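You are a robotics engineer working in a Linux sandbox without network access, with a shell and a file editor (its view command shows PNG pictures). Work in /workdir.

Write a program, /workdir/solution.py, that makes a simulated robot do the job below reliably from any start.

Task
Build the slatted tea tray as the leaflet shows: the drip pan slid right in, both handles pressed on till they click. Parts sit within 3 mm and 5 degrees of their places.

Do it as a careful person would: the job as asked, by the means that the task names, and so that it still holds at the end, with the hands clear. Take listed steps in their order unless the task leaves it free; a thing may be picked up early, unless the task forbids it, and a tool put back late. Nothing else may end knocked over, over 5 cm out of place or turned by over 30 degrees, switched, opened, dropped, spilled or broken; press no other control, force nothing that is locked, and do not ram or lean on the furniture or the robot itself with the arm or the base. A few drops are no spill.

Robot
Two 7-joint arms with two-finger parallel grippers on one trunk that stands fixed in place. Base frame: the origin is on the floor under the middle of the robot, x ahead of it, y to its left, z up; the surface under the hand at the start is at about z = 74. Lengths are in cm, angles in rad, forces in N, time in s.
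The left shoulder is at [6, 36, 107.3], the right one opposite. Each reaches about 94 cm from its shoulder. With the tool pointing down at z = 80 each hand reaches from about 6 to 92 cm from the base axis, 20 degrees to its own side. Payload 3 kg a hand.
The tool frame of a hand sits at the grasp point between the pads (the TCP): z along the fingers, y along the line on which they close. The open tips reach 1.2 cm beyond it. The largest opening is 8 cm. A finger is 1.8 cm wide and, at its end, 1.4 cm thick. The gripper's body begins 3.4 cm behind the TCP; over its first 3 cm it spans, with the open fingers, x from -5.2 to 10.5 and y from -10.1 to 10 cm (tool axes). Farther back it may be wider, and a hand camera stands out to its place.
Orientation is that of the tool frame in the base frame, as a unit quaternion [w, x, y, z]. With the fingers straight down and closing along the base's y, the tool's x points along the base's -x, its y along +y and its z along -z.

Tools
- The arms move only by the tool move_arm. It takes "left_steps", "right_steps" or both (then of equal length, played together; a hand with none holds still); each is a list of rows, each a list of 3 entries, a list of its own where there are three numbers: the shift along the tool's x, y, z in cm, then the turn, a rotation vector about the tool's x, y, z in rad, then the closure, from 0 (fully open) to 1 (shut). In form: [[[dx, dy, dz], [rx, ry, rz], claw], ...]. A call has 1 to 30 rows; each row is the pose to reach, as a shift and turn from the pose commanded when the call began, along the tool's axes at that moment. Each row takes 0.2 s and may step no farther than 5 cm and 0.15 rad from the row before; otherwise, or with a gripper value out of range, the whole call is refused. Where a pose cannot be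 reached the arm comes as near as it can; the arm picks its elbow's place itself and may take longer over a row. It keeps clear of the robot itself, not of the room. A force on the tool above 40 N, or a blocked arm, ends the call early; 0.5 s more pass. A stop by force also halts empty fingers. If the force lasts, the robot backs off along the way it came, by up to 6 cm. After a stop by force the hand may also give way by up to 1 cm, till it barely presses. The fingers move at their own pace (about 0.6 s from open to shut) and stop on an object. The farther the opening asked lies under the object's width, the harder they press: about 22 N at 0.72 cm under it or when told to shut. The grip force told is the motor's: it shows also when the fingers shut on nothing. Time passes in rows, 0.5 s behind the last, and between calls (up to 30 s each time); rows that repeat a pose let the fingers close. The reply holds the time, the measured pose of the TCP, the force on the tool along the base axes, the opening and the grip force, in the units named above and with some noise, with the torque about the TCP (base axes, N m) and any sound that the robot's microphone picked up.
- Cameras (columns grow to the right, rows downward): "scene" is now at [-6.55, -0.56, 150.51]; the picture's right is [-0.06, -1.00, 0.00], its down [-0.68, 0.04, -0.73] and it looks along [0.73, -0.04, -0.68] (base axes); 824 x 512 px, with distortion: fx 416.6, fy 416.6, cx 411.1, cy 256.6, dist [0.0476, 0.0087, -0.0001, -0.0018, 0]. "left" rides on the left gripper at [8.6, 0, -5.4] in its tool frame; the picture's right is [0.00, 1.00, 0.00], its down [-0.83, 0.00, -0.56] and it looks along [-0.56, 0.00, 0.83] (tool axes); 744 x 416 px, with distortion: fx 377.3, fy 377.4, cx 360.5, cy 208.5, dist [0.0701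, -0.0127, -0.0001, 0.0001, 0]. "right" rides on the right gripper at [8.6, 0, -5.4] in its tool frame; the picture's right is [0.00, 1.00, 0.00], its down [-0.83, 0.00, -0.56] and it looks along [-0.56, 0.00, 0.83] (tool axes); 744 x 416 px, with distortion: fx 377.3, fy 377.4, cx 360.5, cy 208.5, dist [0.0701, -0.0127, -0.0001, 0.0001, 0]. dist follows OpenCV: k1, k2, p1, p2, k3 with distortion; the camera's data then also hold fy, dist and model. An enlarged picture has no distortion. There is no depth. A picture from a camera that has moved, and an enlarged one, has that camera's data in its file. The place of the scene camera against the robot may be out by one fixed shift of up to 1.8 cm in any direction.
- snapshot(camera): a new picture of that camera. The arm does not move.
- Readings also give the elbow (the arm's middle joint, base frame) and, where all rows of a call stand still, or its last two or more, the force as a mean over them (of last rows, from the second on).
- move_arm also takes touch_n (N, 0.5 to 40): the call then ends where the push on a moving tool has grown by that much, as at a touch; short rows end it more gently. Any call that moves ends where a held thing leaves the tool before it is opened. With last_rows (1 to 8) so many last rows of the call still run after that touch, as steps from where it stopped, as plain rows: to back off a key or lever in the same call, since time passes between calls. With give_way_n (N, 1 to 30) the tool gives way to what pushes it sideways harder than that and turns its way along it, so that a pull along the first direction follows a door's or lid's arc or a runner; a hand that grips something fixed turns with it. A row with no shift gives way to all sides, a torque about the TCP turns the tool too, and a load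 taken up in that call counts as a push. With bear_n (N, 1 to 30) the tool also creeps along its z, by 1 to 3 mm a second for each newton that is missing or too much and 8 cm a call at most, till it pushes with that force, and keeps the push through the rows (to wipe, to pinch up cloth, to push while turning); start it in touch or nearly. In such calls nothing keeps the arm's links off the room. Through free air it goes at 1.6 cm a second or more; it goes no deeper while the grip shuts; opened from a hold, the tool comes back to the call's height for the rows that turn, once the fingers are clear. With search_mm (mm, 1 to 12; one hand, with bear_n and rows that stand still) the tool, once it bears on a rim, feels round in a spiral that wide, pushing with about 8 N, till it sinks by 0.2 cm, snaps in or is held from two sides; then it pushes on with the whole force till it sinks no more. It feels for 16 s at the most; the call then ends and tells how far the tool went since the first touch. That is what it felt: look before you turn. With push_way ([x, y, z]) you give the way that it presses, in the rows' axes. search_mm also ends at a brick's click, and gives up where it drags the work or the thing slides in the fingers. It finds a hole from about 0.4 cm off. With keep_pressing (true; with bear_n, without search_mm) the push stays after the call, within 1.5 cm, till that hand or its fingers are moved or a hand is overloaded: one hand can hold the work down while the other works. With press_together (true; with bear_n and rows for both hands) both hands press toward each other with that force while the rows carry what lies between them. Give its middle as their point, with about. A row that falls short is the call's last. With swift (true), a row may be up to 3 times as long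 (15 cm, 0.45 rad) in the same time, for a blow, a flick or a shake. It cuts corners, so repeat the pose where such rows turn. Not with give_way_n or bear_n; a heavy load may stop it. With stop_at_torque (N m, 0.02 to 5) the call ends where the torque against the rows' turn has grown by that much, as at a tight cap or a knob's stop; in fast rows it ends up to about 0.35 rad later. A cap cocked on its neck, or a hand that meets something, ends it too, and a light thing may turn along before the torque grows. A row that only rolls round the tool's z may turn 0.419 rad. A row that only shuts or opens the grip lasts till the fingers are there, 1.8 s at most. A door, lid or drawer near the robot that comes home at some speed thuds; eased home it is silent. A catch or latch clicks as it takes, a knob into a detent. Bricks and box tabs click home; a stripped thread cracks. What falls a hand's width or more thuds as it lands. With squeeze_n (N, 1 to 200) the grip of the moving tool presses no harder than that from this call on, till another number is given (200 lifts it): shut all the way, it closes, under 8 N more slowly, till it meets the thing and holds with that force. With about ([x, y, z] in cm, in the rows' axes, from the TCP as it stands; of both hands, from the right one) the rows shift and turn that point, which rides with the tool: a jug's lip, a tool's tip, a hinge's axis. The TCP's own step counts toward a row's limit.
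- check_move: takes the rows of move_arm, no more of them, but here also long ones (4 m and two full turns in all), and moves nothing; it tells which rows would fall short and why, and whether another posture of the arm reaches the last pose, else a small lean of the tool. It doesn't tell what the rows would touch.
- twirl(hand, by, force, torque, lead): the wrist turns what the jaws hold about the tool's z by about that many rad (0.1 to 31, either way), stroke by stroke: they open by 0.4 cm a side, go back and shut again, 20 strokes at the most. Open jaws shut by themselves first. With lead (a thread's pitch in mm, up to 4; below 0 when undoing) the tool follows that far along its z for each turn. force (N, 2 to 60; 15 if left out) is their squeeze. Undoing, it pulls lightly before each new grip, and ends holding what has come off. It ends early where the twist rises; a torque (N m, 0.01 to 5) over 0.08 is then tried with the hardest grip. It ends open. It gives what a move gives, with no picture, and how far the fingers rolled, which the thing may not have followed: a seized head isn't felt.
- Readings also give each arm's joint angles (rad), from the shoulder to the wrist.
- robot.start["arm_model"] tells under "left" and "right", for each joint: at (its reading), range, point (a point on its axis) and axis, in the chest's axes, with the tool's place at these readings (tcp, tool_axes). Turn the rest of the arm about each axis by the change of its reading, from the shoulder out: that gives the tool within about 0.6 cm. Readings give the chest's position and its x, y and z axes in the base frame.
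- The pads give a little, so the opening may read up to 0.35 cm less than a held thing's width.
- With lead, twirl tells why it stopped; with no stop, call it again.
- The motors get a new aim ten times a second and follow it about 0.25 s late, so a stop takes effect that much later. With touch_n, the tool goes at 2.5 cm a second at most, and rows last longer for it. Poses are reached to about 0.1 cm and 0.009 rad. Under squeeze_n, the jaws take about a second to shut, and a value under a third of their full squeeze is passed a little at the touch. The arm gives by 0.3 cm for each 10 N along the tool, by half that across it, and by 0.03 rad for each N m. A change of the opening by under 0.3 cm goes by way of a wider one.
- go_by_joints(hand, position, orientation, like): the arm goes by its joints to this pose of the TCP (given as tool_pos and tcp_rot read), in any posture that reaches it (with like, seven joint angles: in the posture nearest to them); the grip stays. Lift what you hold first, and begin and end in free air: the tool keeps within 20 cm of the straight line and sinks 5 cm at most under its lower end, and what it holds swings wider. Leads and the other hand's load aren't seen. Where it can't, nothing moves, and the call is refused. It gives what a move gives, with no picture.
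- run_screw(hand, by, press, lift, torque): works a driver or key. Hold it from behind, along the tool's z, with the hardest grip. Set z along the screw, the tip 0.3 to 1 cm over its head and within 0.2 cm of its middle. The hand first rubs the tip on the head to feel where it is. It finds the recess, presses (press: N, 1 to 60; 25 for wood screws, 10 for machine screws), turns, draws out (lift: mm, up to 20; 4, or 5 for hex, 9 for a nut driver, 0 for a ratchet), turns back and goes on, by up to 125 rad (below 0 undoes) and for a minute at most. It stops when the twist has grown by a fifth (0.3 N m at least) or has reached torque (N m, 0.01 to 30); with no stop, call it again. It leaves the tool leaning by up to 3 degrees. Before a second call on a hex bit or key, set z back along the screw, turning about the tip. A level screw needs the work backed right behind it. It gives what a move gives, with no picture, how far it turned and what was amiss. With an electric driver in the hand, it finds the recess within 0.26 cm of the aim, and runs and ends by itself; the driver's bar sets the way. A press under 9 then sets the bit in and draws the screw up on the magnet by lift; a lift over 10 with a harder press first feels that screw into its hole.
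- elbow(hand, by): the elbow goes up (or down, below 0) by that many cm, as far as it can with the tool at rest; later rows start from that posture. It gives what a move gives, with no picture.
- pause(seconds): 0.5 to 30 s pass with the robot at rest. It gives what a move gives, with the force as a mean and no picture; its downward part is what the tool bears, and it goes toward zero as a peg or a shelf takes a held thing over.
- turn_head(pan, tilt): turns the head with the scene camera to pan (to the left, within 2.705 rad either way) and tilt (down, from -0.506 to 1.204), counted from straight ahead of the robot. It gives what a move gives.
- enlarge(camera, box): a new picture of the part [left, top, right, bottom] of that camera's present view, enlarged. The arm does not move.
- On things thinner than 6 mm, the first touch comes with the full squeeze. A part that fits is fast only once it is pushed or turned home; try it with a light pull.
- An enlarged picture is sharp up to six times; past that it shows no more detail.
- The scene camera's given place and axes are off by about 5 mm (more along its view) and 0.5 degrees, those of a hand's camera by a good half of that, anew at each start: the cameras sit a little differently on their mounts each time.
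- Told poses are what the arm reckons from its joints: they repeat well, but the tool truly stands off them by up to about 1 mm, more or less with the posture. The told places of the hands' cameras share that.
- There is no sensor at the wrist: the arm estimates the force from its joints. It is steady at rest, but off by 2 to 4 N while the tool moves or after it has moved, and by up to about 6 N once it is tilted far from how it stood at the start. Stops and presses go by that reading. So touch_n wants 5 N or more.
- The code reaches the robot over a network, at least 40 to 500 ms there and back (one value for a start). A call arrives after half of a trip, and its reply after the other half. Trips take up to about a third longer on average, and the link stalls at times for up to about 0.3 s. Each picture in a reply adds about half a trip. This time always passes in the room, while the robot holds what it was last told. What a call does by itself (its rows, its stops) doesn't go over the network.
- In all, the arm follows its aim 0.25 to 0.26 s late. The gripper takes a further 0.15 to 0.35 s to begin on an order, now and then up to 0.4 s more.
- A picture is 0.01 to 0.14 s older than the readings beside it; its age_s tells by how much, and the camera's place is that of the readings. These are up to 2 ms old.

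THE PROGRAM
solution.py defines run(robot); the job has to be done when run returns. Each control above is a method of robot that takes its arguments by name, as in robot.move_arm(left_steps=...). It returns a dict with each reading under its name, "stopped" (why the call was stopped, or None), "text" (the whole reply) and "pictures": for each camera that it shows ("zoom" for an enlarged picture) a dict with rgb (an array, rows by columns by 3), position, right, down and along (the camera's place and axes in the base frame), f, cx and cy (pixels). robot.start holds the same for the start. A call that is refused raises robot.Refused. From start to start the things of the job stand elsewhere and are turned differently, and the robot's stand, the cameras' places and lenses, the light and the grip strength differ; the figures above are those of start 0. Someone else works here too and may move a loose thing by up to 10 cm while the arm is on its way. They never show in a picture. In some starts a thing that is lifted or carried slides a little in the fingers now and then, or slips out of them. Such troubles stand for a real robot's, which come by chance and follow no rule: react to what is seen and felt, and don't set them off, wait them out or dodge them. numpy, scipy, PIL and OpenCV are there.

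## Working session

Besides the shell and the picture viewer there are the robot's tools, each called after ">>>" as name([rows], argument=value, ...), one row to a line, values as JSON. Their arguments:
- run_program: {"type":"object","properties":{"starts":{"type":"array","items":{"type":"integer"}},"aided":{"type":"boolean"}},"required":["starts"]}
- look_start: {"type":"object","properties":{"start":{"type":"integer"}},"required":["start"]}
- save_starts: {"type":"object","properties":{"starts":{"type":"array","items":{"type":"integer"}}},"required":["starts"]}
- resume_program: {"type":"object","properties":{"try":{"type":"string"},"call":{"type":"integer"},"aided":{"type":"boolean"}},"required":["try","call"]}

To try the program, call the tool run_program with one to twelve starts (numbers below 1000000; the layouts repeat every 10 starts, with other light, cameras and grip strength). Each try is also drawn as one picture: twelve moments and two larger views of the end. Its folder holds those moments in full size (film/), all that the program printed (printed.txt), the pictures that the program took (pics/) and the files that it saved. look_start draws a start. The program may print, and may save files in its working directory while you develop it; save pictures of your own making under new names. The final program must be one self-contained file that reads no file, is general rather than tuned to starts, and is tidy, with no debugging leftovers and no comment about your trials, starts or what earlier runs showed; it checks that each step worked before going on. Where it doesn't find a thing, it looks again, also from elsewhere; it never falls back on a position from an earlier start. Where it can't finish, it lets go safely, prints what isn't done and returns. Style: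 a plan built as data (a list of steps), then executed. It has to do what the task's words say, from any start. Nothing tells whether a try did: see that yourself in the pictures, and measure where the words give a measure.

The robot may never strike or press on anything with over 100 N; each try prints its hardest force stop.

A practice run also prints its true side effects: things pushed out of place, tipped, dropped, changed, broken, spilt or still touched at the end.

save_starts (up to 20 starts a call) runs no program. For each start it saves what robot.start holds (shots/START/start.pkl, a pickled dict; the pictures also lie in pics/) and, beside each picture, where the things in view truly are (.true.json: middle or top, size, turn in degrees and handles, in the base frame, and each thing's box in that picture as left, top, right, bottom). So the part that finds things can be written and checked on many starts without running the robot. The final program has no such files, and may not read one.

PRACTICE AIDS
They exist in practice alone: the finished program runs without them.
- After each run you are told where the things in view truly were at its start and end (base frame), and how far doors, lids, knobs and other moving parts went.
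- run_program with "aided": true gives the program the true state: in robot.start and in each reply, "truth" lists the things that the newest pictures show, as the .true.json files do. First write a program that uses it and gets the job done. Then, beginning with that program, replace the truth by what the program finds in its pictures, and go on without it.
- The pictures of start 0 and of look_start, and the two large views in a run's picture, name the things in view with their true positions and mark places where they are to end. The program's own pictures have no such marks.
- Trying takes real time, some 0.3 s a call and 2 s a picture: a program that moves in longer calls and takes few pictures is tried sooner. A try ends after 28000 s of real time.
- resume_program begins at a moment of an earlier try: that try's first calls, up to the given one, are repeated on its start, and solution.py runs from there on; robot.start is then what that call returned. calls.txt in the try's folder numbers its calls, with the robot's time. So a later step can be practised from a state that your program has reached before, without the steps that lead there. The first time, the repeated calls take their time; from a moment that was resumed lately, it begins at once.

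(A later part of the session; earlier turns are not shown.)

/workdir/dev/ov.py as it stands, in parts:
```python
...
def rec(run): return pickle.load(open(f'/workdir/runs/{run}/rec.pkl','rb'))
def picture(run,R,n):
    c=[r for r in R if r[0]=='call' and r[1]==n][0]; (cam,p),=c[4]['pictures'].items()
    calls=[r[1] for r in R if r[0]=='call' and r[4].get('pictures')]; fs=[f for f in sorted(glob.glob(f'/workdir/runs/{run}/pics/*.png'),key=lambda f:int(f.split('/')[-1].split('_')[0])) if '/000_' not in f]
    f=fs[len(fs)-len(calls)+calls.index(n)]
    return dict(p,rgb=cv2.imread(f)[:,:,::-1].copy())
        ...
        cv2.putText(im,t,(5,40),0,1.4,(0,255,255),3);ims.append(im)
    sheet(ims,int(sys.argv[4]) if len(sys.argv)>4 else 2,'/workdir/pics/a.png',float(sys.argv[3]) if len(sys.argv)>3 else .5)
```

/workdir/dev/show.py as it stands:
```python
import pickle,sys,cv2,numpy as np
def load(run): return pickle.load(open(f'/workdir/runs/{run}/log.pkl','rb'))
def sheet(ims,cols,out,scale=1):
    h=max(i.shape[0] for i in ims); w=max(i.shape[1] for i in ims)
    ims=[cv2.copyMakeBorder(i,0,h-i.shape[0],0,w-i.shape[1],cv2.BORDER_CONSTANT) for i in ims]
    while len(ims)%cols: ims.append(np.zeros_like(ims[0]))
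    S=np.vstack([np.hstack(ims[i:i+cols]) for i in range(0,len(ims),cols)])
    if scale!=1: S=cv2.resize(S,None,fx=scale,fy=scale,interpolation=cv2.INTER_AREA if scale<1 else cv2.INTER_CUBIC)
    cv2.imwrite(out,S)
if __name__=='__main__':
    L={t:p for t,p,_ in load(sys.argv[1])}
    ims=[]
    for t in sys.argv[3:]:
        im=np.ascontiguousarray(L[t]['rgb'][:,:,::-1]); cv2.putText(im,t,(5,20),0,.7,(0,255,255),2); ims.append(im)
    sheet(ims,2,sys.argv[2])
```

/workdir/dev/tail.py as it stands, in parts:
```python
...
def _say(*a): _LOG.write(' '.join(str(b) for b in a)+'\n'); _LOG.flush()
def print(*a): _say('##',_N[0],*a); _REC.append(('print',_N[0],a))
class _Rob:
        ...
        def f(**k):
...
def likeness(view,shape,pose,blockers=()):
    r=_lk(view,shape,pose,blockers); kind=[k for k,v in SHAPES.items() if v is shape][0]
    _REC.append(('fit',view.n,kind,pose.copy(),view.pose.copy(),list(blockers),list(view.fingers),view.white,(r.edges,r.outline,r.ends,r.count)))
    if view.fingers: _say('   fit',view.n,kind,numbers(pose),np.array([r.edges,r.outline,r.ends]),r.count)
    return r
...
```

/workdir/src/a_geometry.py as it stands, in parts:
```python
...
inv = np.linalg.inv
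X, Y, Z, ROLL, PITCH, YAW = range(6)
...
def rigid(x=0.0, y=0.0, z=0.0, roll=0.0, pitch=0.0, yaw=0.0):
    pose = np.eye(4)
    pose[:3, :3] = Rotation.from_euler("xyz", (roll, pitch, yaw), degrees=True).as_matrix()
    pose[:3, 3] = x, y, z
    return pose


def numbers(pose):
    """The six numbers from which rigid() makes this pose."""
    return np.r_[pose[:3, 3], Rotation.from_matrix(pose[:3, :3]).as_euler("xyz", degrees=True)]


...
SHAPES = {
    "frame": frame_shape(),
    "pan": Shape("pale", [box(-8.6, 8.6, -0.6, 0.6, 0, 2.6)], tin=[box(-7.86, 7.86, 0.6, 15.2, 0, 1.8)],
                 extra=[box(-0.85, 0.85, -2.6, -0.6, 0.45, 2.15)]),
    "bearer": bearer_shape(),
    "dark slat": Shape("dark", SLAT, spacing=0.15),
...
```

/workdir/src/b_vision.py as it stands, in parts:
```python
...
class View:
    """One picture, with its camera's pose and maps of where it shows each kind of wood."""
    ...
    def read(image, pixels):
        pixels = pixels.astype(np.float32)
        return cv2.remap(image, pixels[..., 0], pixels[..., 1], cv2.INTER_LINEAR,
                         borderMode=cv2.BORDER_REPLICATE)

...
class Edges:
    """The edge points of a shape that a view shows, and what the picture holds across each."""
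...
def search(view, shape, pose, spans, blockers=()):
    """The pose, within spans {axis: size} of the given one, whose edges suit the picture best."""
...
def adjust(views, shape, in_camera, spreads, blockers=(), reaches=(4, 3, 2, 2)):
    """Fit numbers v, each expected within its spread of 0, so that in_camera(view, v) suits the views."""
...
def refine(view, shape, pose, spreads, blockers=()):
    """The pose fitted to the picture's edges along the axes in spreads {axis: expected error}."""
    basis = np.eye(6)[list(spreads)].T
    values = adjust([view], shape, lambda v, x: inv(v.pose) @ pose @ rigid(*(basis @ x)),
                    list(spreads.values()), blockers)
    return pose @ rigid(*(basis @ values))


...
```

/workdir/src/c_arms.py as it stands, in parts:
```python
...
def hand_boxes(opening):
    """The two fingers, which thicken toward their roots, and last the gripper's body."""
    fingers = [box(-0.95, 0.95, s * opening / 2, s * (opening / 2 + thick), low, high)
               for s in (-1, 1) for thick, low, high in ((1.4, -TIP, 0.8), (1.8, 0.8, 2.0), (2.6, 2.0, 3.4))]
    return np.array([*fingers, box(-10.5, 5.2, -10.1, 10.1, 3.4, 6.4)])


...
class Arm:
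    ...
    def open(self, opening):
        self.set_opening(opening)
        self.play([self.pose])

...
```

```bash
cd /workdir; sed -i "s/_REC.append(('print',_N\[0\],a))/_REC.append(('print',_N[0],[str(b) for b in a]))/" dev/tail.py; awk '/^4[0-9] /{p=1} p' runs/010_start6/log.txt | cut -c1-170 | grep -v '^  File\|^    \|snapshot\|enlarge\|go_b' | sed 's/  */ /g'
```

```text
 survey real 135 cpu 11 frame [ 80.49 -11.57 0.27] pan[76,-38,-86] pale s[69,21,40] bearer[66,-19,86] bearer[61,-29,97] dark s[81,11,29] dark s[80,30,112] dark s[87,2
42 r move 4 [ 75.76 -16.81 91.59 0.03 0.23 15.17] w 3.18 F [1.1, -2.8, -0.3] t 87.9 
 fit 43 frame [ 80.5 -11.58 74.11 0. 0. -0.05] [0.97 0.79 0.4 ] 674
44 r move 15 [ 76.15 -39.89 83.44 0.41 0.23 -85.54] w 2.58 F [0.9, -3.1, 0.2] t 92.4 
 fit 45 pan [ 75.61 -37.49 74.11 0. 0. -86.3 ] [0.96 0.99 0.98] 154
46 r move 2 [ 75.71 -39.63 78.52 -0.17 -0.32 -86.51] w 2.58 F [0.5, -0.2, -0.7] t 94.0 
47 r move 5 {'touch_n': 10.0} [ 75.79 -39.77 75.85 -0.16 0.17 -86.51] w 2.58 F [2.5, -0.3, -1.6] t 95.8 
48 r move 1 [ 75.79 -39.77 75.85 -0.07 0.25 -86.11] w 1.17 F [3.7, 0.3, -2.1] t 97.1 
49 r move 6 [ 75.81 -39.76 82.26 -0.4 0.1 -86.03] w 1.17 F [0.4, -0.6, -4.4] t 99.0 
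50 r move 12 [ 82.69 -36.18 82.42 0.12 -0.57 -0.46] w 1.17 F [1.2, -3.8, -3.5] t 102.2 
51 r move 4 [ 82.65 -36.13 77.96 0.11 -0.11 -0.11] w 1.17 F [2.6, -2.1, -2.2] t 103.7 
52 r move 19 {'touch_n': 12.0} [ 82.68 -32.11 76.5 0.12 0.34 0.46] w 1.2 F [1.2, -3.5, -1.9] t 108.2 
53 r move 14 {'touch_n': 12.0} [ 82.68 -23.79 76.5 -0.34 0.23 -0.12] w 1.2 F [0.0, -3.6, -3.6] t 112.3 
54 r move 1 [ 82.68 -23.82 76.48 -0.23 0.23 -0.23] w 2.58 F [2.8, -1.6, -2.2] t 114.1 
55 r move 6 [ 75.69 -16.93 91.57 -0.03 -0.23 15.17] w 2.58 F [1.4, -1.6, -0.9] t 116.1 
 fit 56 frame [ 80.41 -11.43 74.11 0. 0. -0.73] [0.91 0.89 0.35] 824
57 r move 5 [ 78.16 -21.26 81.72 -0.23 -0. -0.69] w 8.01 F [1.9, -0.6, -1.1] t 118.7 
58 r move 12 {'touch_n': 12.0} [ 78.09 -19.3 77.25 0.34 0. -0.69] w 8.01 F [0.7, -2.8, -1.2] t 122.0 
59 r move 1 [ 78.1 -19.33 77.26 -0.11 -0. -0.69] w 2.37 F [0.7, -1.9, -1.1] t 127.8 
60 r move 1 [ 78.09 -19.34 77.25 0.34 -0.11 -0.69] w 4.17 F [1.3, -1.5, -0.2] t 128.9 
61 r move 2 [ 78.12 -19.35 81.21 0.34 -0.11 -0.69] w 4.17 F [1.1, -0.8, -3.2] t 130.1 
62 r move 4 [ 77.2 -20.74 87.66 -0.01 -0.11 12.29] w 7.98 F [2.3, -0.1, -1.9] t 131.6 
 fit 63 frame [ 80.41 -11.45 74.11 0. 0. -0.75] [0.91 0.73 0.24] 498
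 fit 63 pan [ 80.3 -20.09 74.59 0. -0.14 -0.76] [0.93 0.77 0.34] 217
## 63 drip pan [-0. -0.04 -0.02 -0. -0.14 -0.01] Likeness(edges=np.float32(0.93103504), outline=np.float64(0.767702080084976), ends=np.float64(0.33620608331901686), c
64 r move 4 [ 65.11 -24.84 96.03 -0.23 -0.11 0.11] w 7.98 F [2.1, -0.7, -2.6] t 133.7 
 survey real 224 cpu 15 frame [ 80.39 -11.46 -0.3 ] pale s[69,21,40] bearer[66,-19,86] bearer[61,-29,97] dark s[81,11,29] dark s[80,30,112] dark s[87,20,-3] pale s[65,
## 67 moving the frame with the right hand
69 r move 6 [ 78.21 -19.45 84.61 -0.12 0.23 -0.46] w 4.17 F [2.2, -0.4, 0.1] t 146.0 
 fit 70 frame [ 80.41 -11.47 74.11 0. 0. -0.61] [0.87 0.99 1. ] 580
71 r move 2 [ 78.1 -19.47 79.89 0.46 -0.23 -0.46] w 4.17 F [1.7, -2.0, -0.3] t 147.6 
72 r move 5 {'touch_n': 10.0} [ 78.14 -19.44 77.23 -0.11 -0.12 -0.57] w 4.17 F [1.8, -2.0, -0.6] t 149.4 
73 r move 1 [ 78.13 -19.42 77.23 -0.57 -0.12 -0.57] w 2.37 F [-0.1, -0.6, -0.8] t 155.2 
74 r move 3 [ 78.14 -19.43 80.03 -1.03 0.11 -0.57] w 2.37 F [1.8, -2.0, -7.6] t 156.5 
75 r move 11 [ 84.35 -38.8 80.18 -0.49 -0.5 70.05] w 2.37 F [2.2, -1.6, -7.6] t 159.5 
76 r move 2 [ 84.22 -38.79 78.13 -0.25 0.04 69.89] w 2.37 F [2.3, -1.1, -4.5] t 160.6 
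77 r move 4 {'touch_n': 10.0} [ 84.26 -38.85 77.24 0.09 -0.07 69.89] w 2.37 F [1.4, -1.6, -5.8] t 162.1 
78 r move 1 [ 84.32 -38.87 77.22 -0.41 0.01 70.05] w 4.17 F [2.1, -1.6, 0.1] t 164.3 
79 r move 13 [ 65.26 -25.2 96.64 0.8 1.15 -0.22] w 4.17 F [1.6, -0.6, -0.4] t 167.7 
 survey real 288 cpu 20 frame [ 77.81 -34.27 70.53] pale s[69,21,40] bearer[66,-19,86] bearer[61,-29,97] dark s[81,11,29] dark s[80,30,112] dark s[87,20,-3] pale s[64,
84 r move 16 [ 60.45 -28.64 83.57 -9.29 -0.44 96.63] w 2.58 F [3.0, 0.4, -0.7] t 179.1 
 fit 85 bearer [ 60.44 -28.36 74.11 0. 0. 96.26] [0.98 0.82 0.3 ] 408
86 r move 2 [ 60.22 -28.44 78.48 -8.85 0.08 96.34] w 2.58 F [1.7, -2.1, 0.2] t 180.7 
87 r move 5 {'touch_n': 10.0} [ 60.33 -28.41 75.93 -8.85 0.08 96.34] w 2.58 F [1.7, -1.4, -0.3] t 182.4 
88 r move 1 [ 60.32 -28.39 75.91 -8.85 0.08 96.34] w 1.23 F [2.6, -1.1, -1.0] t 183.6 
89 r move 9 [ 60.21 -28.37 85.58 -8.85 0.08 96.34] w 1.23 F [1.7, -0.9, -2.4] t 186.2 
90 r move 7 [ 72.53 -36.65 85.57 -0.03 0.16 70.46] w 1.23 F [0.2, -0.5, -1.5] t 188.3 
91 r move 1 [ 72.51 -36.65 85.56 -0.04 -0.25 70.46] w 1.23 F [1.5, -0.3, -1.5] t 189.3 
 fit 92 bearer [ 72.54 -36.62 83.84 -0.64 -0.46 70.54] [0.84 0.78 0.78] 151
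 fit 92 frame [ 77.56 -34.09 74.11 0. 0. 70. ] [0.84 0.81 0.42] 477
93 r move 11 [ 73.88 -32.63 82.06 15.48 -2.18 70.23] w 1.23 F [1.2, -2.4, -0.7] t 192.8 
94 r move 19 [ 73.8 -32.97 80.72 0.77 0.3 69.64] w 1.23 F [2.0, 0.4, -0.4] t 197.3 
95 r move 8 {'touch_n': 8.0} [ 73.79 -32.85 78.46 0.29 0.22 69.89] w 1.23 F [3.7, -0.6, 2.1] t 199.7 
96 r move 1 [ 73.72 -32.82 78.25 0.29 0.22 70.05] w 2.22 F [3.4, -1.5, 0.4] t 201.0 
97 r move 2 [ 73.74 -32.88 82.31 0.29 0.22 70.05] w 2.22 F [1.4, -0.7, -3.3] t 202.2 
98 r move 12 [ 70.46 -32.86 89.69 0.23 0.11 2.52] w 8.01 F [2.2, -1.2, -1.1] t 205.3 
 fit 99 frame [ 77.37 -34.27 74.11 0. 0. 70.17] [0.94 0.99 1. ] 776
 fit 99 bearer [ 73.47 -32.78 76.71 0. -0.23 70.31] [0.94 0.8 0.84] 441
## 99 back bearer [ 0.07 -0.03 0. 0. -0.23 0.14] Likeness(edges=np.float32(0.94140124), outline=np.float64(0.7988575565248308), ends=np.float64(0.8436504453420639)
100 r move 3 [ 65.02 -25.01 95.97 -0.23 -0.11 0.34] w 8.01 F [2.6, -1.6, -1.3] t 207.3 
 survey real 358 cpu 24 frame [ 77.59 -34.38 70.78] bearer[66,-19,86] pale s[69,21,40] dark s[81,11,29] dark s[80,30,112] dark s[87,20,-3] pale s[64,6,17] pale s[65,11
105 r move 14 [ 66.05 -19.29 83.44 -9.1 0.14 85.68] w 2.61 F [0.4, -1.2, -0.7] t 220.7 
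 fit 106 bearer [ 66.17 -19.08 74.11 0. 0. 85.06] [0.99 0.75 0.23] 409
107 r move 2 [ 66. -19.12 78.5 -9.11 0.26 85.1 ] w 2.61 F [0.5, 1.5, -0.3] t 222.3 
108 r move 5 {'touch_n': 10.0} [ 65.99 -19.08 76.02 -9.16 -0.31 85.14] w 2.61 F [1.2, -1.5, -0.9] t 224.1 
109 r move 1 [ 65.98 -19.07 76. -9.16 -0.31 85.14] w 1.23 F [1.0, -1.1, -2.1] t 225.4 
110 r move 8 [ 66. -19. 85.49 -9. -0.3 85.14] w 1.23 F [1.0, -1.2, -0.2] t 227.8 
111 r move 12 [ 80.26 -39.47 85.6 -0.19 0.13 70.78] w 1.23 F [1.1, -0.5, -2.4] t 230.9 
112 r move 1 [ 80.21 -39.63 85.58 0.19 -0.13 70.78] w 1.23 F [1.1, 0.0, -2.1] t 231.9 
 fit 113 bearer [ 80.23 -39.61 83.79 -0.9 -0.11 70.74] [0.88 0.87 0.87] 147
 fit 113 frame [ 77.31 -34.2 74.11 0. 0. 70.23] [0.91 0.77 0.46] 403
114 r move 11 [ 81.05 -35.63 82.18 15.86 -2.43 70.09] w 1.23 F [2.1, -2.0, -2.1] t 235.4 
115 r move 21 [ 81.36 -35.92 80.7 1.28 0.22 70.31] w 1.23 F [2.3, -1.1, -1.9] t 240.4 
116 r move 8 {'touch_n': 8.0} [ 81.42 -35.78 78.53 1.26 -0.6 70.2 ] w 1.23 F [1.8, 0.3, 3.4] t 242.7 
117 r move 1 [ 81.41 -35.75 78.47 0.99 0.01 70.21] w 2.19 F [1.0, -0.6, 1.4] t 244.1 
118 r move 2 [ 81.48 -35.77 82.35 1.08 -0.06 70.21] w 2.22 F [3.4, -0.6, -1.8] t 245.2 
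119 r move 12 [ 78.07 -35.64 89.8 0. 0.11 0.34] w 7.95 F [2.7, -0.3, -1.6] t 248.3 
 fit 120 frame [ 77.58 -34.54 74.11 0. 0. 70.21] [0.94 0.96 0.99] 603
 fit 120 bearer [ 81.54 -35.89 76.67 0. -0.07 70.21] [0.94 0.91 0.66] 440
## 120 front bearer [ 0.08 0.02 -0.04 -0. -0.07 -0. ] Likeness(edges=np.float32(0.93662786), outline=np.float64(0.9064240887693075), ends=np.float64(0.659963650008042
121 r move 5 [ 64.92 -25.17 96.04 0.23 0.11 0.11] w 7.95 F [0.8, -1.2, -1.1] t 250.8 
 survey real 436 cpu 27 frame [ 77.84 -34.66 70.8 ] pale s[69,21,40] dark s[81,11,29] dark s[87,20,-3] dark s[80,30,112] pale s[64,6,17] pale s[65,11,173] handle[63,-2
## 124 moving the dark slat with the left hand
126 l move 7 [80.61 10.5 83.64 -0.42 -0.24 29.55] w 2.64 F [1.5, 1.6, 0.0] t 261.4 
 fit 127 dark slat [80.98 11.13 74.11 0. 0. 29.05] [0.72 0.9 0.26] 329
128 l move 2 [80.98 11.2 78.65 -0.3 0.2 28.96] w 2.64 F [0.0, 0.4, 0.9] t 263.1 
129 l move 5 {'touch_n': 10.0} [80.99 11.13 76.03 0.08 -0.14 28.96] w 2.64 F [0.9, 1.4, 0.8] t 264.9 
130 l move 1 [80.98 11.12 76. 0.19 -0.17 28.96] w 1.2 F [0.9, 1.5, 0.3] t 266.0 
131 l move 2 [80.98 11.12 77.3 0.08 -0.14 28.96] w 1.2 F [1.1, 1.9, -0.9] t 267.2 
132 l move 7 [74.63 -2.45 77.2 0.27 -0.24 44.77] w 1.2 F [1.6, 1.9, -0.3] t 269.3 
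133 l move 1 [74.43 -2.56 76.93 0.03 0.36 45.28] w 1.2 F [1.4, 1.2, -0.3] t 270.2 
134 l move 4 {'touch_n': 10.0} [74.49 -2.52 76.04 -0.12 0.3 45.28] w 1.2 F [2.7, 2.2, 0.4] t 271.8 
135 l move 1 [74.51 -2.48 76.05 0.26 0.02 45.28] w 2.61 F [2.0, 1.7, 0.3] t 273.1 
136 l move 11 [65. 25.03 95.85 -0.23 -0.23 -0.46] w 2.61 F [1.0, 0.3, -0.4] t 276.1 
 survey real 475 cpu 30 frame [ 77.84 -34.65 70.8 ] pale s[69,21,40] dark s[80,30,112] dark s[87,20,-3] dark s[74,-3,46] pale s[65,11,173] pale s[64,6,17] handle[63,-2
141 r move 8 [73.96 -2.8 83.52 -0.02 0.26 46.05] w 2.61 F [1.5, -0.8, -0.8] t 285.5 
 fit 142 dark slat [74.51 -2.68 74.11 0. 0. 44.92] [0.83 0.93 0.5 ] 329
143 r move 2 [74.45 -2.72 78.56 0.21 -0.09 45.03] w 2.61 F [0.5, 0.5, -0.9] t 287.3 
144 r move 5 {'touch_n': 10.0} [74.5 -2.67 76.06 0.21 -0.09 45.03] w 2.61 F [0.9, -2.5, 1.2] t 289.1 
145 r move 1 [74.51 -2.65 76.09 -0.06 0.15 45.03] w 1.2 F [2.7, -0.7, 1.1] t 290.2 
146 r move 8 [74.49 -2.68 85.05 -0.12 0.3 45.03] w 1.2 F [3.6, 0.5, -1.1] t 292.6 
147 r move 18 [ 73.46 -40.57 85. 0.13 -0.09 -19.34] w 1.2 F [2.4, 0.1, -1.3] t 296.9 
148 r move 1 [ 73.67 -40.64 85.12 0.13 -0.09 -19.34] w 1.2 F [0.6, 0.9, -1.0] t 297.9 
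 fit 149 dark slat [ 72.96 -40.44 82.58 0.33 -7.38 -19.69] [0.63 0.59 0.89] 132
 fit 149 frame [ 77.58 -34.55 74.11 0. 0. 70.15] [0.94 0.92 0.81] 417
150 r move 5 [ 76.35 -41.43 82.69 -0.18 3.81 -19.36] w 1.2 F [3.3, -2.4, -0.5] t 300.4 
151 r move 14 [ 76.15 -41.34 81.33 -0.22 6.71 -19.39] w 1.2 F [0.2, -1.8, 3.8] t 303.9 
152 r move 1 [ 76.11 -41.37 81.21 -0.3 7.16 -19.51] w 1.71 F [2.8, -1.3, -1.6] t 305.3 
153 r move 17 [ 76.09 -41.4 81.23 0. 7.33 -19.74] w 1.71 F [2.1, -1.9, -0.3] t 309.4 
154 r move 2 [ 76.04 -41.38 85.21 0. 7.33 -19.74] w 1.71 F [1.9, -2.0, -2.5] t 310.5 
155 r move 5 [ 72.08 -40.93 90.72 -0.11 -0. -4.01] w 8.01 F [1.9, -0.2, -2.6] t 312.3 
 fit 156 frame [ 77.59 -34.54 74.11 0. 0. 70.2 ] [0.95 0.92 0.93] 619
 fit 156 dark slat [ 75.31 -41.14 77.72 0. 0.5 160.05] [0.94 0.75 0.76] 260
## 156 dark slat in notch 1 [-0.1 -0.01 0.01 -0. 0.5 -0.14] Likeness(edges=np.float32(0.9423077), outline=np.float64(0.7468382898729206), ends=np.float64(0.76011509
157 r move 5 [ 65.07 -24.94 96.08 -0. 0.11 -0.23] w 8.01 F [2.4, -0.8, -1.5] t 314.6 
 survey real 539 cpu 33 frame [ 77.84 -34.66 70.82] pale s[69,21,40] dark s[80,30,112] dark s[87,20,-3] pale s[64,6,17] pale s[65,11,173] handle[63,-2,143] handle[58,-
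## 160 moving the dark slat with the left hand
162 l move 11 [ 80.56 30.41 83.54 0.1 -0.35 -67.83] w 2.61 F [1.0, 1.3, -0.4] t 325.6 
 fit 163 dark slat [ 81.39 30.47 74.11 0. 0. 111.76] [0.65 0.89 0.25] 326
## 163 dark slat in notch 3: the dark slat is no longer where it was
Traceback (most recent call last):
<run_path>.Trouble: the dark slat is no longer where it was
```

```bash
cd /workdir && for s in 1 4; do grep -v '^  File\|^    \|snapshot\|enlarge\|go_b' runs/010_start$s/log.txt | tail -16 | cut -c1-170 | sed 's/  */ /g'; done
```

```text
 survey real 283 cpu 21 frame [ 77.49 -24.99 -80.17] pale s[77,26,156] pale s[65,9,3] dark s[93,21,164] bearer[59,-24,88] bearer[64,-36,99] dark s[83,13,169] pale s[69,
84 r move 16 [ 63.97 -35.56 83.58 -9.21 -0.15 99.21] w 2.56 F [0.5, -1.5, 0.6] t 174.0 
 fit 85 bearer [ 64.31 -35.52 74.21 0. 0. 99.59] [0.91 0.76 0.28] 405
86 r move 2 [ 64.21 -35.66 78.64 -9.12 -0.05 99.52] w 2.56 F [1.6, -1.2, 0.4] t 175.4 
87 r move 5 {'touch_n': 10.0} [ 64.07 -35.54 76.01 -8.92 0.43 99.65] w 2.56 F [1.0, -0.5, 1.0] t 177.1 
88 r move 1 [ 64.08 -35.52 76.02 -8.92 0.43 99.65] w 1.23 F [0.9, -0.5, 0.9] t 178.3 
89 r move 9 [ 64.09 -35.54 85.64 -8.83 0.5 99.64] w 1.23 F [1.2, -0.9, -0.6] t 180.8 
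90 r move 9 [ 82.31 -28.21 85.68 -0.03 -0.32 99.82] w 1.23 F [1.1, -1.0, -0.9] t 183.4 
91 r move 1 [ 82.31 -28.18 85.7 0.1 0.24 99.82] w 1.23 F [0.9, -1.2, -1.1] t 184.3 
 fit 92 bearer [ 82.33 -27.94 83.83 -0.49 -1.43 99.82] [0.81 0.58 0.58] 173
 fit 92 frame [ 77.55 -24.96 74.21 0. 0. -80.06] [0.9 0.87 0.59] 452
93 r move 11 [ 79.57 -24.63 82.3 15.73 -1.16 100.73] w 1.23 F [-0.1, 0.0, 0.8] t 187.6 
## 93 back bearer: the right hand did not get there (it fell short)
Traceback (most recent call last):
<run_path>.Trouble: the right hand did not get there (it fell short)

 survey real 349 cpu 27 frame [ 79.27 -35.69 70.37] pale s[71,25,165] pale s[64,8,13] dark s[90,24,161] dark s[81,12,11] bearer[66,-20,95] pale s[68,20,5] dark s[82,6,
104 r move 15 [ 66.24 -19.99 83.58 -9.02 -0.31 95.31] w 2.59 F [0.6, 0.9, 0.3] t 216.5 
 fit 105 bearer [ 66.39 -20.01 74.16 0. 0. 94.72] [0.96 0.7 0.22] 414
106 r move 2 [ 66.26 -20.06 78.65 -9.09 0.06 94.79] w 2.59 F [-0.4, -1.0, 1.1] t 218.2 
107 r move 5 {'touch_n': 10.0} [ 66.17 -20.07 75.96 -9. 0.13 94.79] w 2.59 F [-1.2, -1.5, 0.2] t 220.0 
108 r move 1 [ 66.17 -20.06 75.97 -9. 0.13 94.79] w 1.26 F [-0.3, -0.4, 1.5] t 221.3 
109 r move 9 [ 66.09 -20.05 85.55 -9. 0.13 94.79] w 1.26 F [0.2, -0.7, 0.1] t 223.9 
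110 r move 12 [ 81.9 -40.87 85.59 -0.17 -0.44 70.37] w 1.26 F [0.3, -0.7, 0.9] t 227.2 
111 r move 1 [ 81.89 -40.92 85.58 0.29 0.21 70.46] w 1.26 F [0.2, 1.1, 1.0] t 228.2 
 fit 112 bearer [ 81.94 -40.79 83.83 1.08 -0.87 70.28] [0.86 0.79 0.79] 157
 fit 112 frame [ 79.11 -35.71 74.16 0. 0. 70.08] [0.96 0.78 0.49] 386
113 r move 11 [ 81.42 -37.2 82.24 14.19 -1.42 70.28] w 1.26 F [0.5, 0.8, 1.0] t 231.7 
## 113 front bearer: the right hand did not get there (it fell short)
Traceback (most recent call last):
<run_path>.Trouble: the right hand did not get there (it fell short)
```

```bash
cd /workdir && cat > dev/raw.py <<'EOF'
# raw.py RUN n,n.. : raw pictures by log call number
import sys,glob,re,cv2; sys.path.insert(0,'dev')
from show import sheet
run=sys.argv[1]
calls=[int(l.split()[0]) for l in open(f'runs/{run}/log.txt') if re.match(r'\d+ (snapshot|enlarge)',l)]
fs=[f for f in sorted(glob.glob(f'runs/{run}/pics/*.png'),key=lambda f:int(f.split('/')[-1].split('_')[0])) if '/000_' not in f]
ims=[]
for n in sys.argv[2].split(','):
    im=cv2.imread(fs[len(fs)-len(calls)+calls.index(int(n))]); cv2.putText(im,n,(5,25),0,.8,(0,255,255),2); ims.append(im)
sheet(ims,int(sys.argv[4]) if len(sys.argv)>4 else 2,'pics/a.png',float(sys.argv[3]) if len(sys.argv)>3 else 1)
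EOF
python3 dev/raw.py 010_start6 85,92,149,156,163,63
```

```text
(no output)
```

View /workdir/pics/a.png

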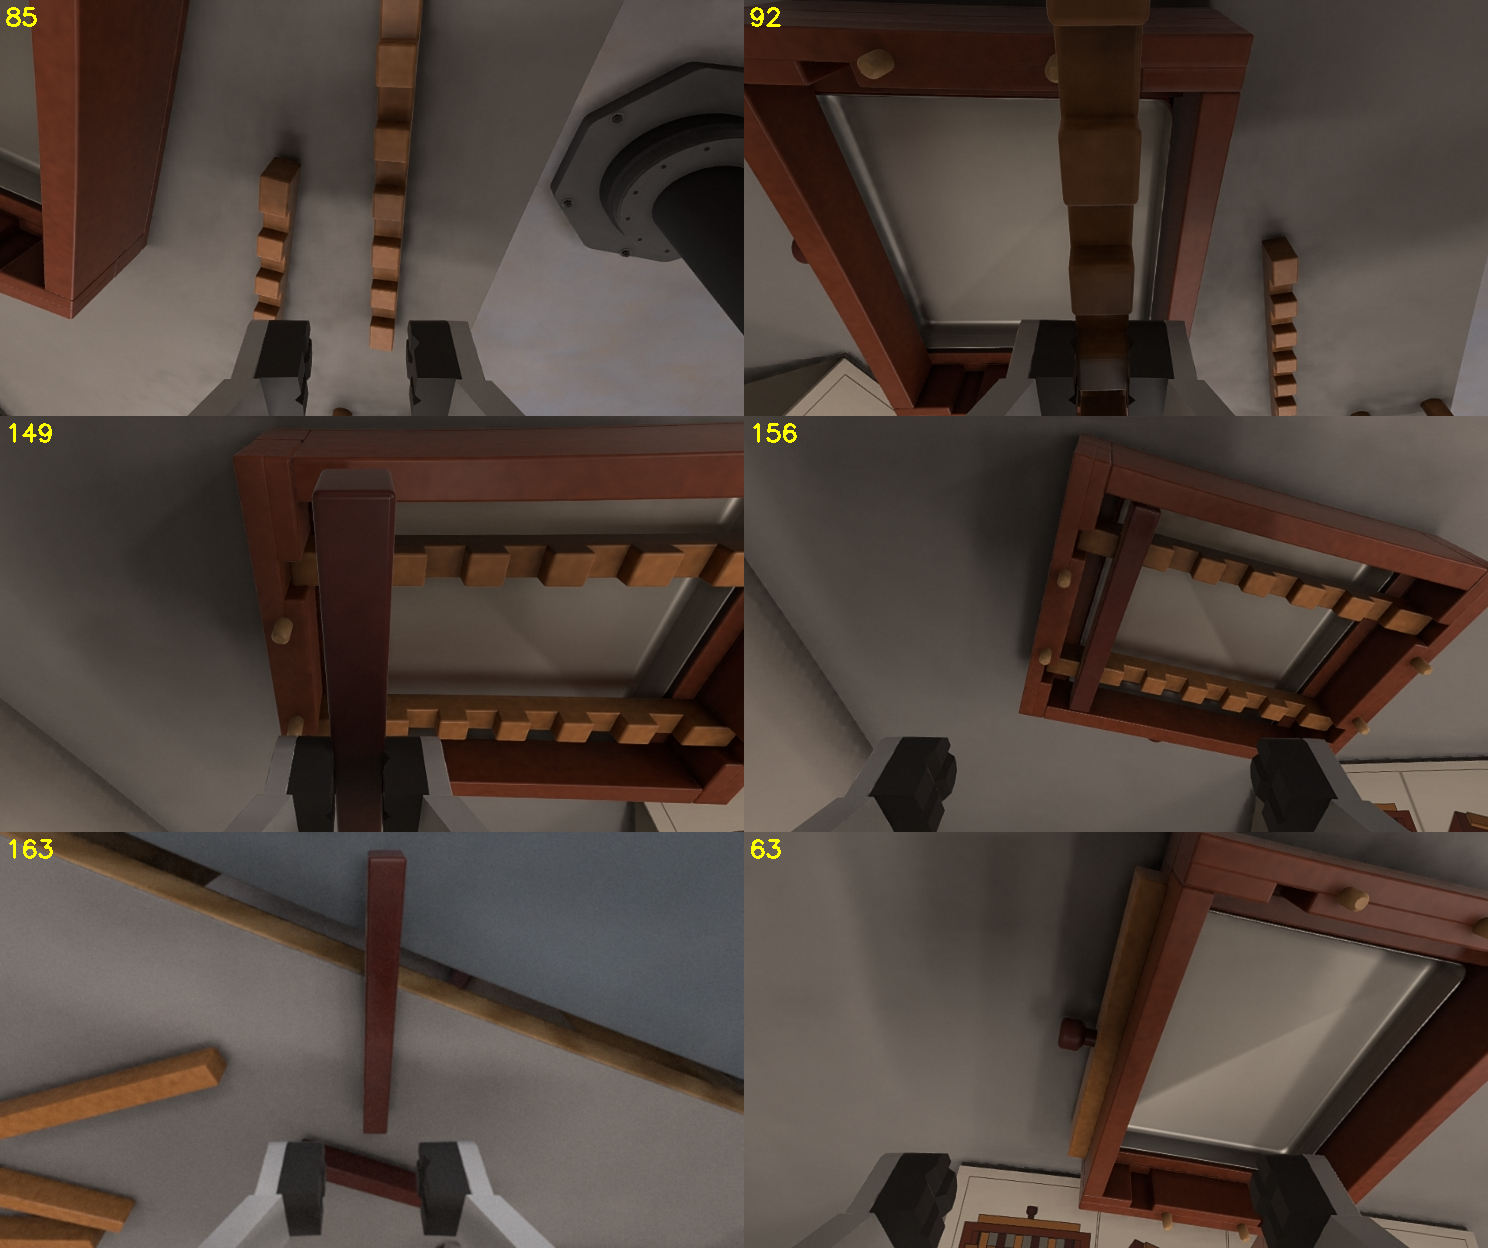

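```bash
cd /workdir && grep bearings runs/010_start6/log.txt; cat > /tmp/t.py <<'EOF'
import sys,glob,re,json; sys.path.insert(0,'dev')
from ov import *
run='010_start6'
calls=[int(l.split()[0]) for l in open(f'runs/{run}/log.txt') if re.match(r'\d+ (snapshot|enlarge)',l)]
fs=[f for f in sorted(glob.glob(f'runs/{run}/pics/*.png'),key=lambda f:int(f.split('/')[-1].split('_')[0])) if '/000_' not in f]
L=open(f'runs/{run}/log.txt').read()
mount=rigid(*map(float,re.search(r'mount \[(.*?)\]',L).group(1).split()))
def pic(n):
    f=fs[len(fs)-len(calls)+calls.index(n)]; j=json.load(open(f[:-3]+'json')); return f,j
f,j=pic(149); print(j)
EOF
python3 /tmp/t.py
```

```text
   bearings level 74.11 mount [ 0.09  0.13  0.08 -0.09 -0.41 -0.03] shift [ 0.63 -0.2  -0.56] frame [ 79.83 -12.5   74.11   0.     0.   -88.89]
{'position': [65.48, -37.83, 90.5], 'right': [0.3322, 0.9432, 0.002], 'down': [0.7785, -0.2754, 0.5639], 'along': [0.5325, -0.1857, -0.8258], 'f': 377.3, 'cx': 360.5, 'cy': 208.5, 'fy': 377.4, 'dist': [0.0701, -0.0127, -0.0001, 0.0001, 0], 'model': 'radial', 'age_s': 0.018}
```

```bash
cd /workdir && cat >> /tmp/t.py <<'EOF'
def V(n,hand,w):
    f,j=pic(n); j['rgb']=cv2.imread(f)[:,:,::-1].copy()
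    f0,j0=pic(8); j0['rgb']=cv2.imread(f0)[:,:,::-1].copy()
    return View(j,mount,white=View(j0).white,fingers=[(hand,hand_boxes(w)[:-1])]),j
hand=rigid(73.67,-40.64,85.12,.13,-.09,-19.34)
v,j=V(149,hand,1.2)
sh=SHAPES['dark slat']; nom=hand@rigid(z=-1.9)
ims=[]
for name,p in [('nom',nom),('ref',refine(v,sh,nom,{X: 0.3, Y: 0.1, Z: 0.2, ROLL: 1.0, PITCH: 2.0, YAW: 0.7})),('ref2',nom@rigid(*adjust([v],sh,lambda v,x:inv(v.pose)@nom@rigid(*x),[.3,.1,.2,1,2,.7],reaches=(12,8,5,3,2)))),('srch',search(v,sh,nom,{X:.8,Z:.5,PITCH:8.}))]:
    print(name,numbers(inv(nom)@p),likeness(v,sh,p))
    im=cv2.resize(j['rgb'][:,:,::-1],None,fx=2,fy=2,interpolation=cv2.INTER_CUBIC); im=cv2.convertScaleAbs(im,alpha=1.8)
    for u,w in Edges(v,sh,inv(v.pose)@p,[]).pixels: cv2.circle(im,(int(2*u+1),int(2*w+1)),1,(0,255,0),-1)
    ims.append(im[:,540:900])
cv2.imwrite('pics/a.png',np.hstack(ims))
EOF
python3 /tmp/t.py
```

```text
{'position': [65.48, -37.83, 90.5], 'right': [0.3322, 0.9432, 0.002], 'down': [0.7785, -0.2754, 0.5639], 'along': [0.5325, -0.1857, -0.8258], 'f': 377.3, 'cx': 360.5, 'cy': 208.5, 'fy': 377.4, 'dist': [0.0701, -0.0127, -0.0001, 0.0001, 0], 'model': 'radial', 'age_s': 0.018}
nom [ 0.  0.  0. -0.  0.  0.] Likeness(edges=np.float32(0.21007647), outline=np.float64(0.12942702524399138), ends=np.float64(0.08170095109380782), count=114)
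ref [-0.06 -0.08 -0.09  0.79 -0.2   0.16] Likeness(edges=np.float32(0.8256597), outline=np.float64(0.6196764288791294), ends=np.float64(0.043189638294279575), count=124)
ref2 [-0.22 -0.09 -0.19  0.7   1.    0.14] Likeness(edges=np.float32(0.99596596), outline=np.float64(0.628231660595962), ends=np.float64(0.11547567485831678), count=127)
srch [-0.73  0.   -0.6  -0.   -8.    0.  ] Likeness(edges=np.float32(0.55436474), outline=np.float64(0.5176164380485012), ends=np.float64(0.8750879185067283), count=126)
```

View /workdir/pics/a.png

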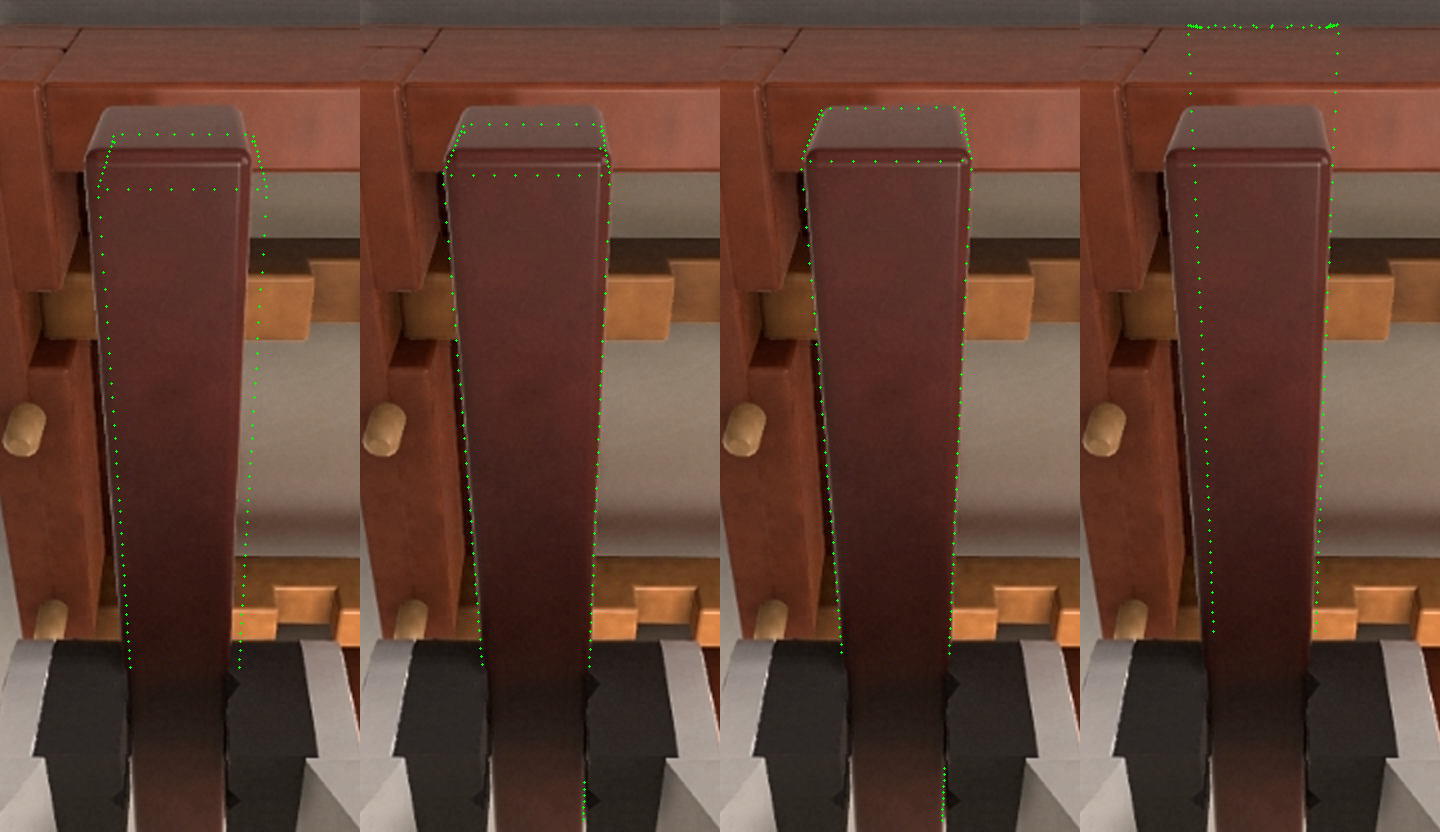

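```bash
cd /workdir && cat > /tmp/t.py <<'EOF'
import sys; sys.path.insert(0,'dev')
from ov import *
def P(rep):
    T=rigid(*rep['right_tool_pos']);T[:3,:3]=Rotation.from_quat(np.roll(rep['right_tcp_rot'],-1)).as_matrix();return T
A=[];B=[]
for run in('009_start0','009_start1','009_start4'):
    C=M=None
    for r in rec(run):
        if r[0]!='call': continue
        _,n,name,k,rep=r
        if name=='go_by_joints' and k['hand']=='right':
            C=rigid(*k['position']);C[:3,:3]=Rotation.from_quat(np.roll(k['orientation'],-1)).as_matrix();M=P(rep)
        if name=='move_arm' and 'right_steps' in k:
            row=k['right_steps'][-1];S=rigid(*row[0]);S[:3,:3]=Rotation.from_rotvec(row[1]).as_matrix()
            if C is not None and not rep['stopped']:
                C=C@S;a=numbers(inv(C)@P(rep));b=numbers(inv(M@S)@P(rep));A.append(a);B.append(b)
                if run=='009_start0' and n<45: print(n,a,b)
            else: C=None
            M=P(rep)
print(np.sqrt(np.mean(np.square(A),0)),np.sqrt(np.mean(np.square(B),0)),len(A))
EOF
python3 /tmp/t.py
```

```text
7 [ 0.01 -0.01  0.05 -0.18  0.16  0.05] [ 0.02  0.02 -0.01  0.11  0.02 -0.06]
9 [ 0.03 -0.01  0.02  0.13  0.2   0.23] [ 0.03 -0.   -0.02  0.    0.    0.17]
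11 [-0.03  0.    0.02  0.06 -0.21 -0.08] [-0.01 -0.06 -0.03  0.25 -0.06 -0.31]
13 [ 0.03  0.02 -0.   -0.01  0.25 -0.04] [ 0.04  0.04 -0.01 -0.23  0.23  0.04]
15 [-0.02 -0.   -0.05  0.31 -0.11  0.13] [-0.    0.03 -0.06  0.23  0.13  0.18]
16 [-0.02 -0.01 -0.02  0.13  0.09 -0.05] [-0.01 -0.01  0.03 -0.14  0.28 -0.19]
18 [ 0.06  0.02 -0.07  0.15 -0.11 -0.06] [ 0.03  0.04 -0.03  0.25 -0.24 -0.01]
26 [ 0.01  0.04 -0.07 -0.15  0.26 -0.09] [ 0.06  0.08 -0.1   0.18  0.5  -0.09]
27 [ 0.01  0.02  0.02 -0.1  -0.24  0.17] [-0.   -0.04  0.1   0.13 -0.42  0.27]
29 [-0.01 -0.06  0.    0.13 -0.23 -0.1 ] [-0.01 -0.09 -0.02  0.23  0.01 -0.28]
30 [-0.    0.06  0.01 -0.11  0.11  0.08] [ 0.03  0.13  0.01 -0.24  0.34  0.18]
31 [ 0.    0.03 -0.01 -0.11  0.11 -0.04] [ 0.   -0.03 -0.02  0.    0.   -0.11]
32 [ 0.   -0.02  0.07  0.12 -0.    0.08] [ 0.01 -0.04  0.08  0.23 -0.11  0.11]
33 [-0.   -0.    0.06  0.43  0.08 -0.2 ] [ 0.01 -0.03 -0.02  0.55  0.11 -0.28]
34 [-0.   -0.02 -0.03 -0.12  0.14 -0.13] [-0.   -0.03 -0.07  0.06  0.53  0.07]
35 [ 0.01 -0.06  0.06 -0.12  0.14  0.07] [-0.01 -0.05  0.09  0.    0.    0.21]
36 [-0.02 -0.03 -0.02 -0.35  0.25  0.28] [-0.03  0.03 -0.08 -0.23  0.11  0.21]
37 [-0.01 -0.02  0.01  0.2   0.09 -0.22] [ 0.01  0.01  0.03  0.55 -0.15 -0.5 ]
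38 [ 0.04 -0.02 -0.01  0.09 -0.18  0.12] [ 0.02  0.06  0.04  0.23 -0.34  0.34]
43 [-0.03 -0.01 -0.01 -0.19  0.17 -0.07] [-0.05 -0.05  0.01 -0.19  0.17 -0.07]
[0.03 0.03 0.04 0.15 0.15 0.2 ] [0.05 0.05 0.07 0.2  0.2  0.26] 96
```

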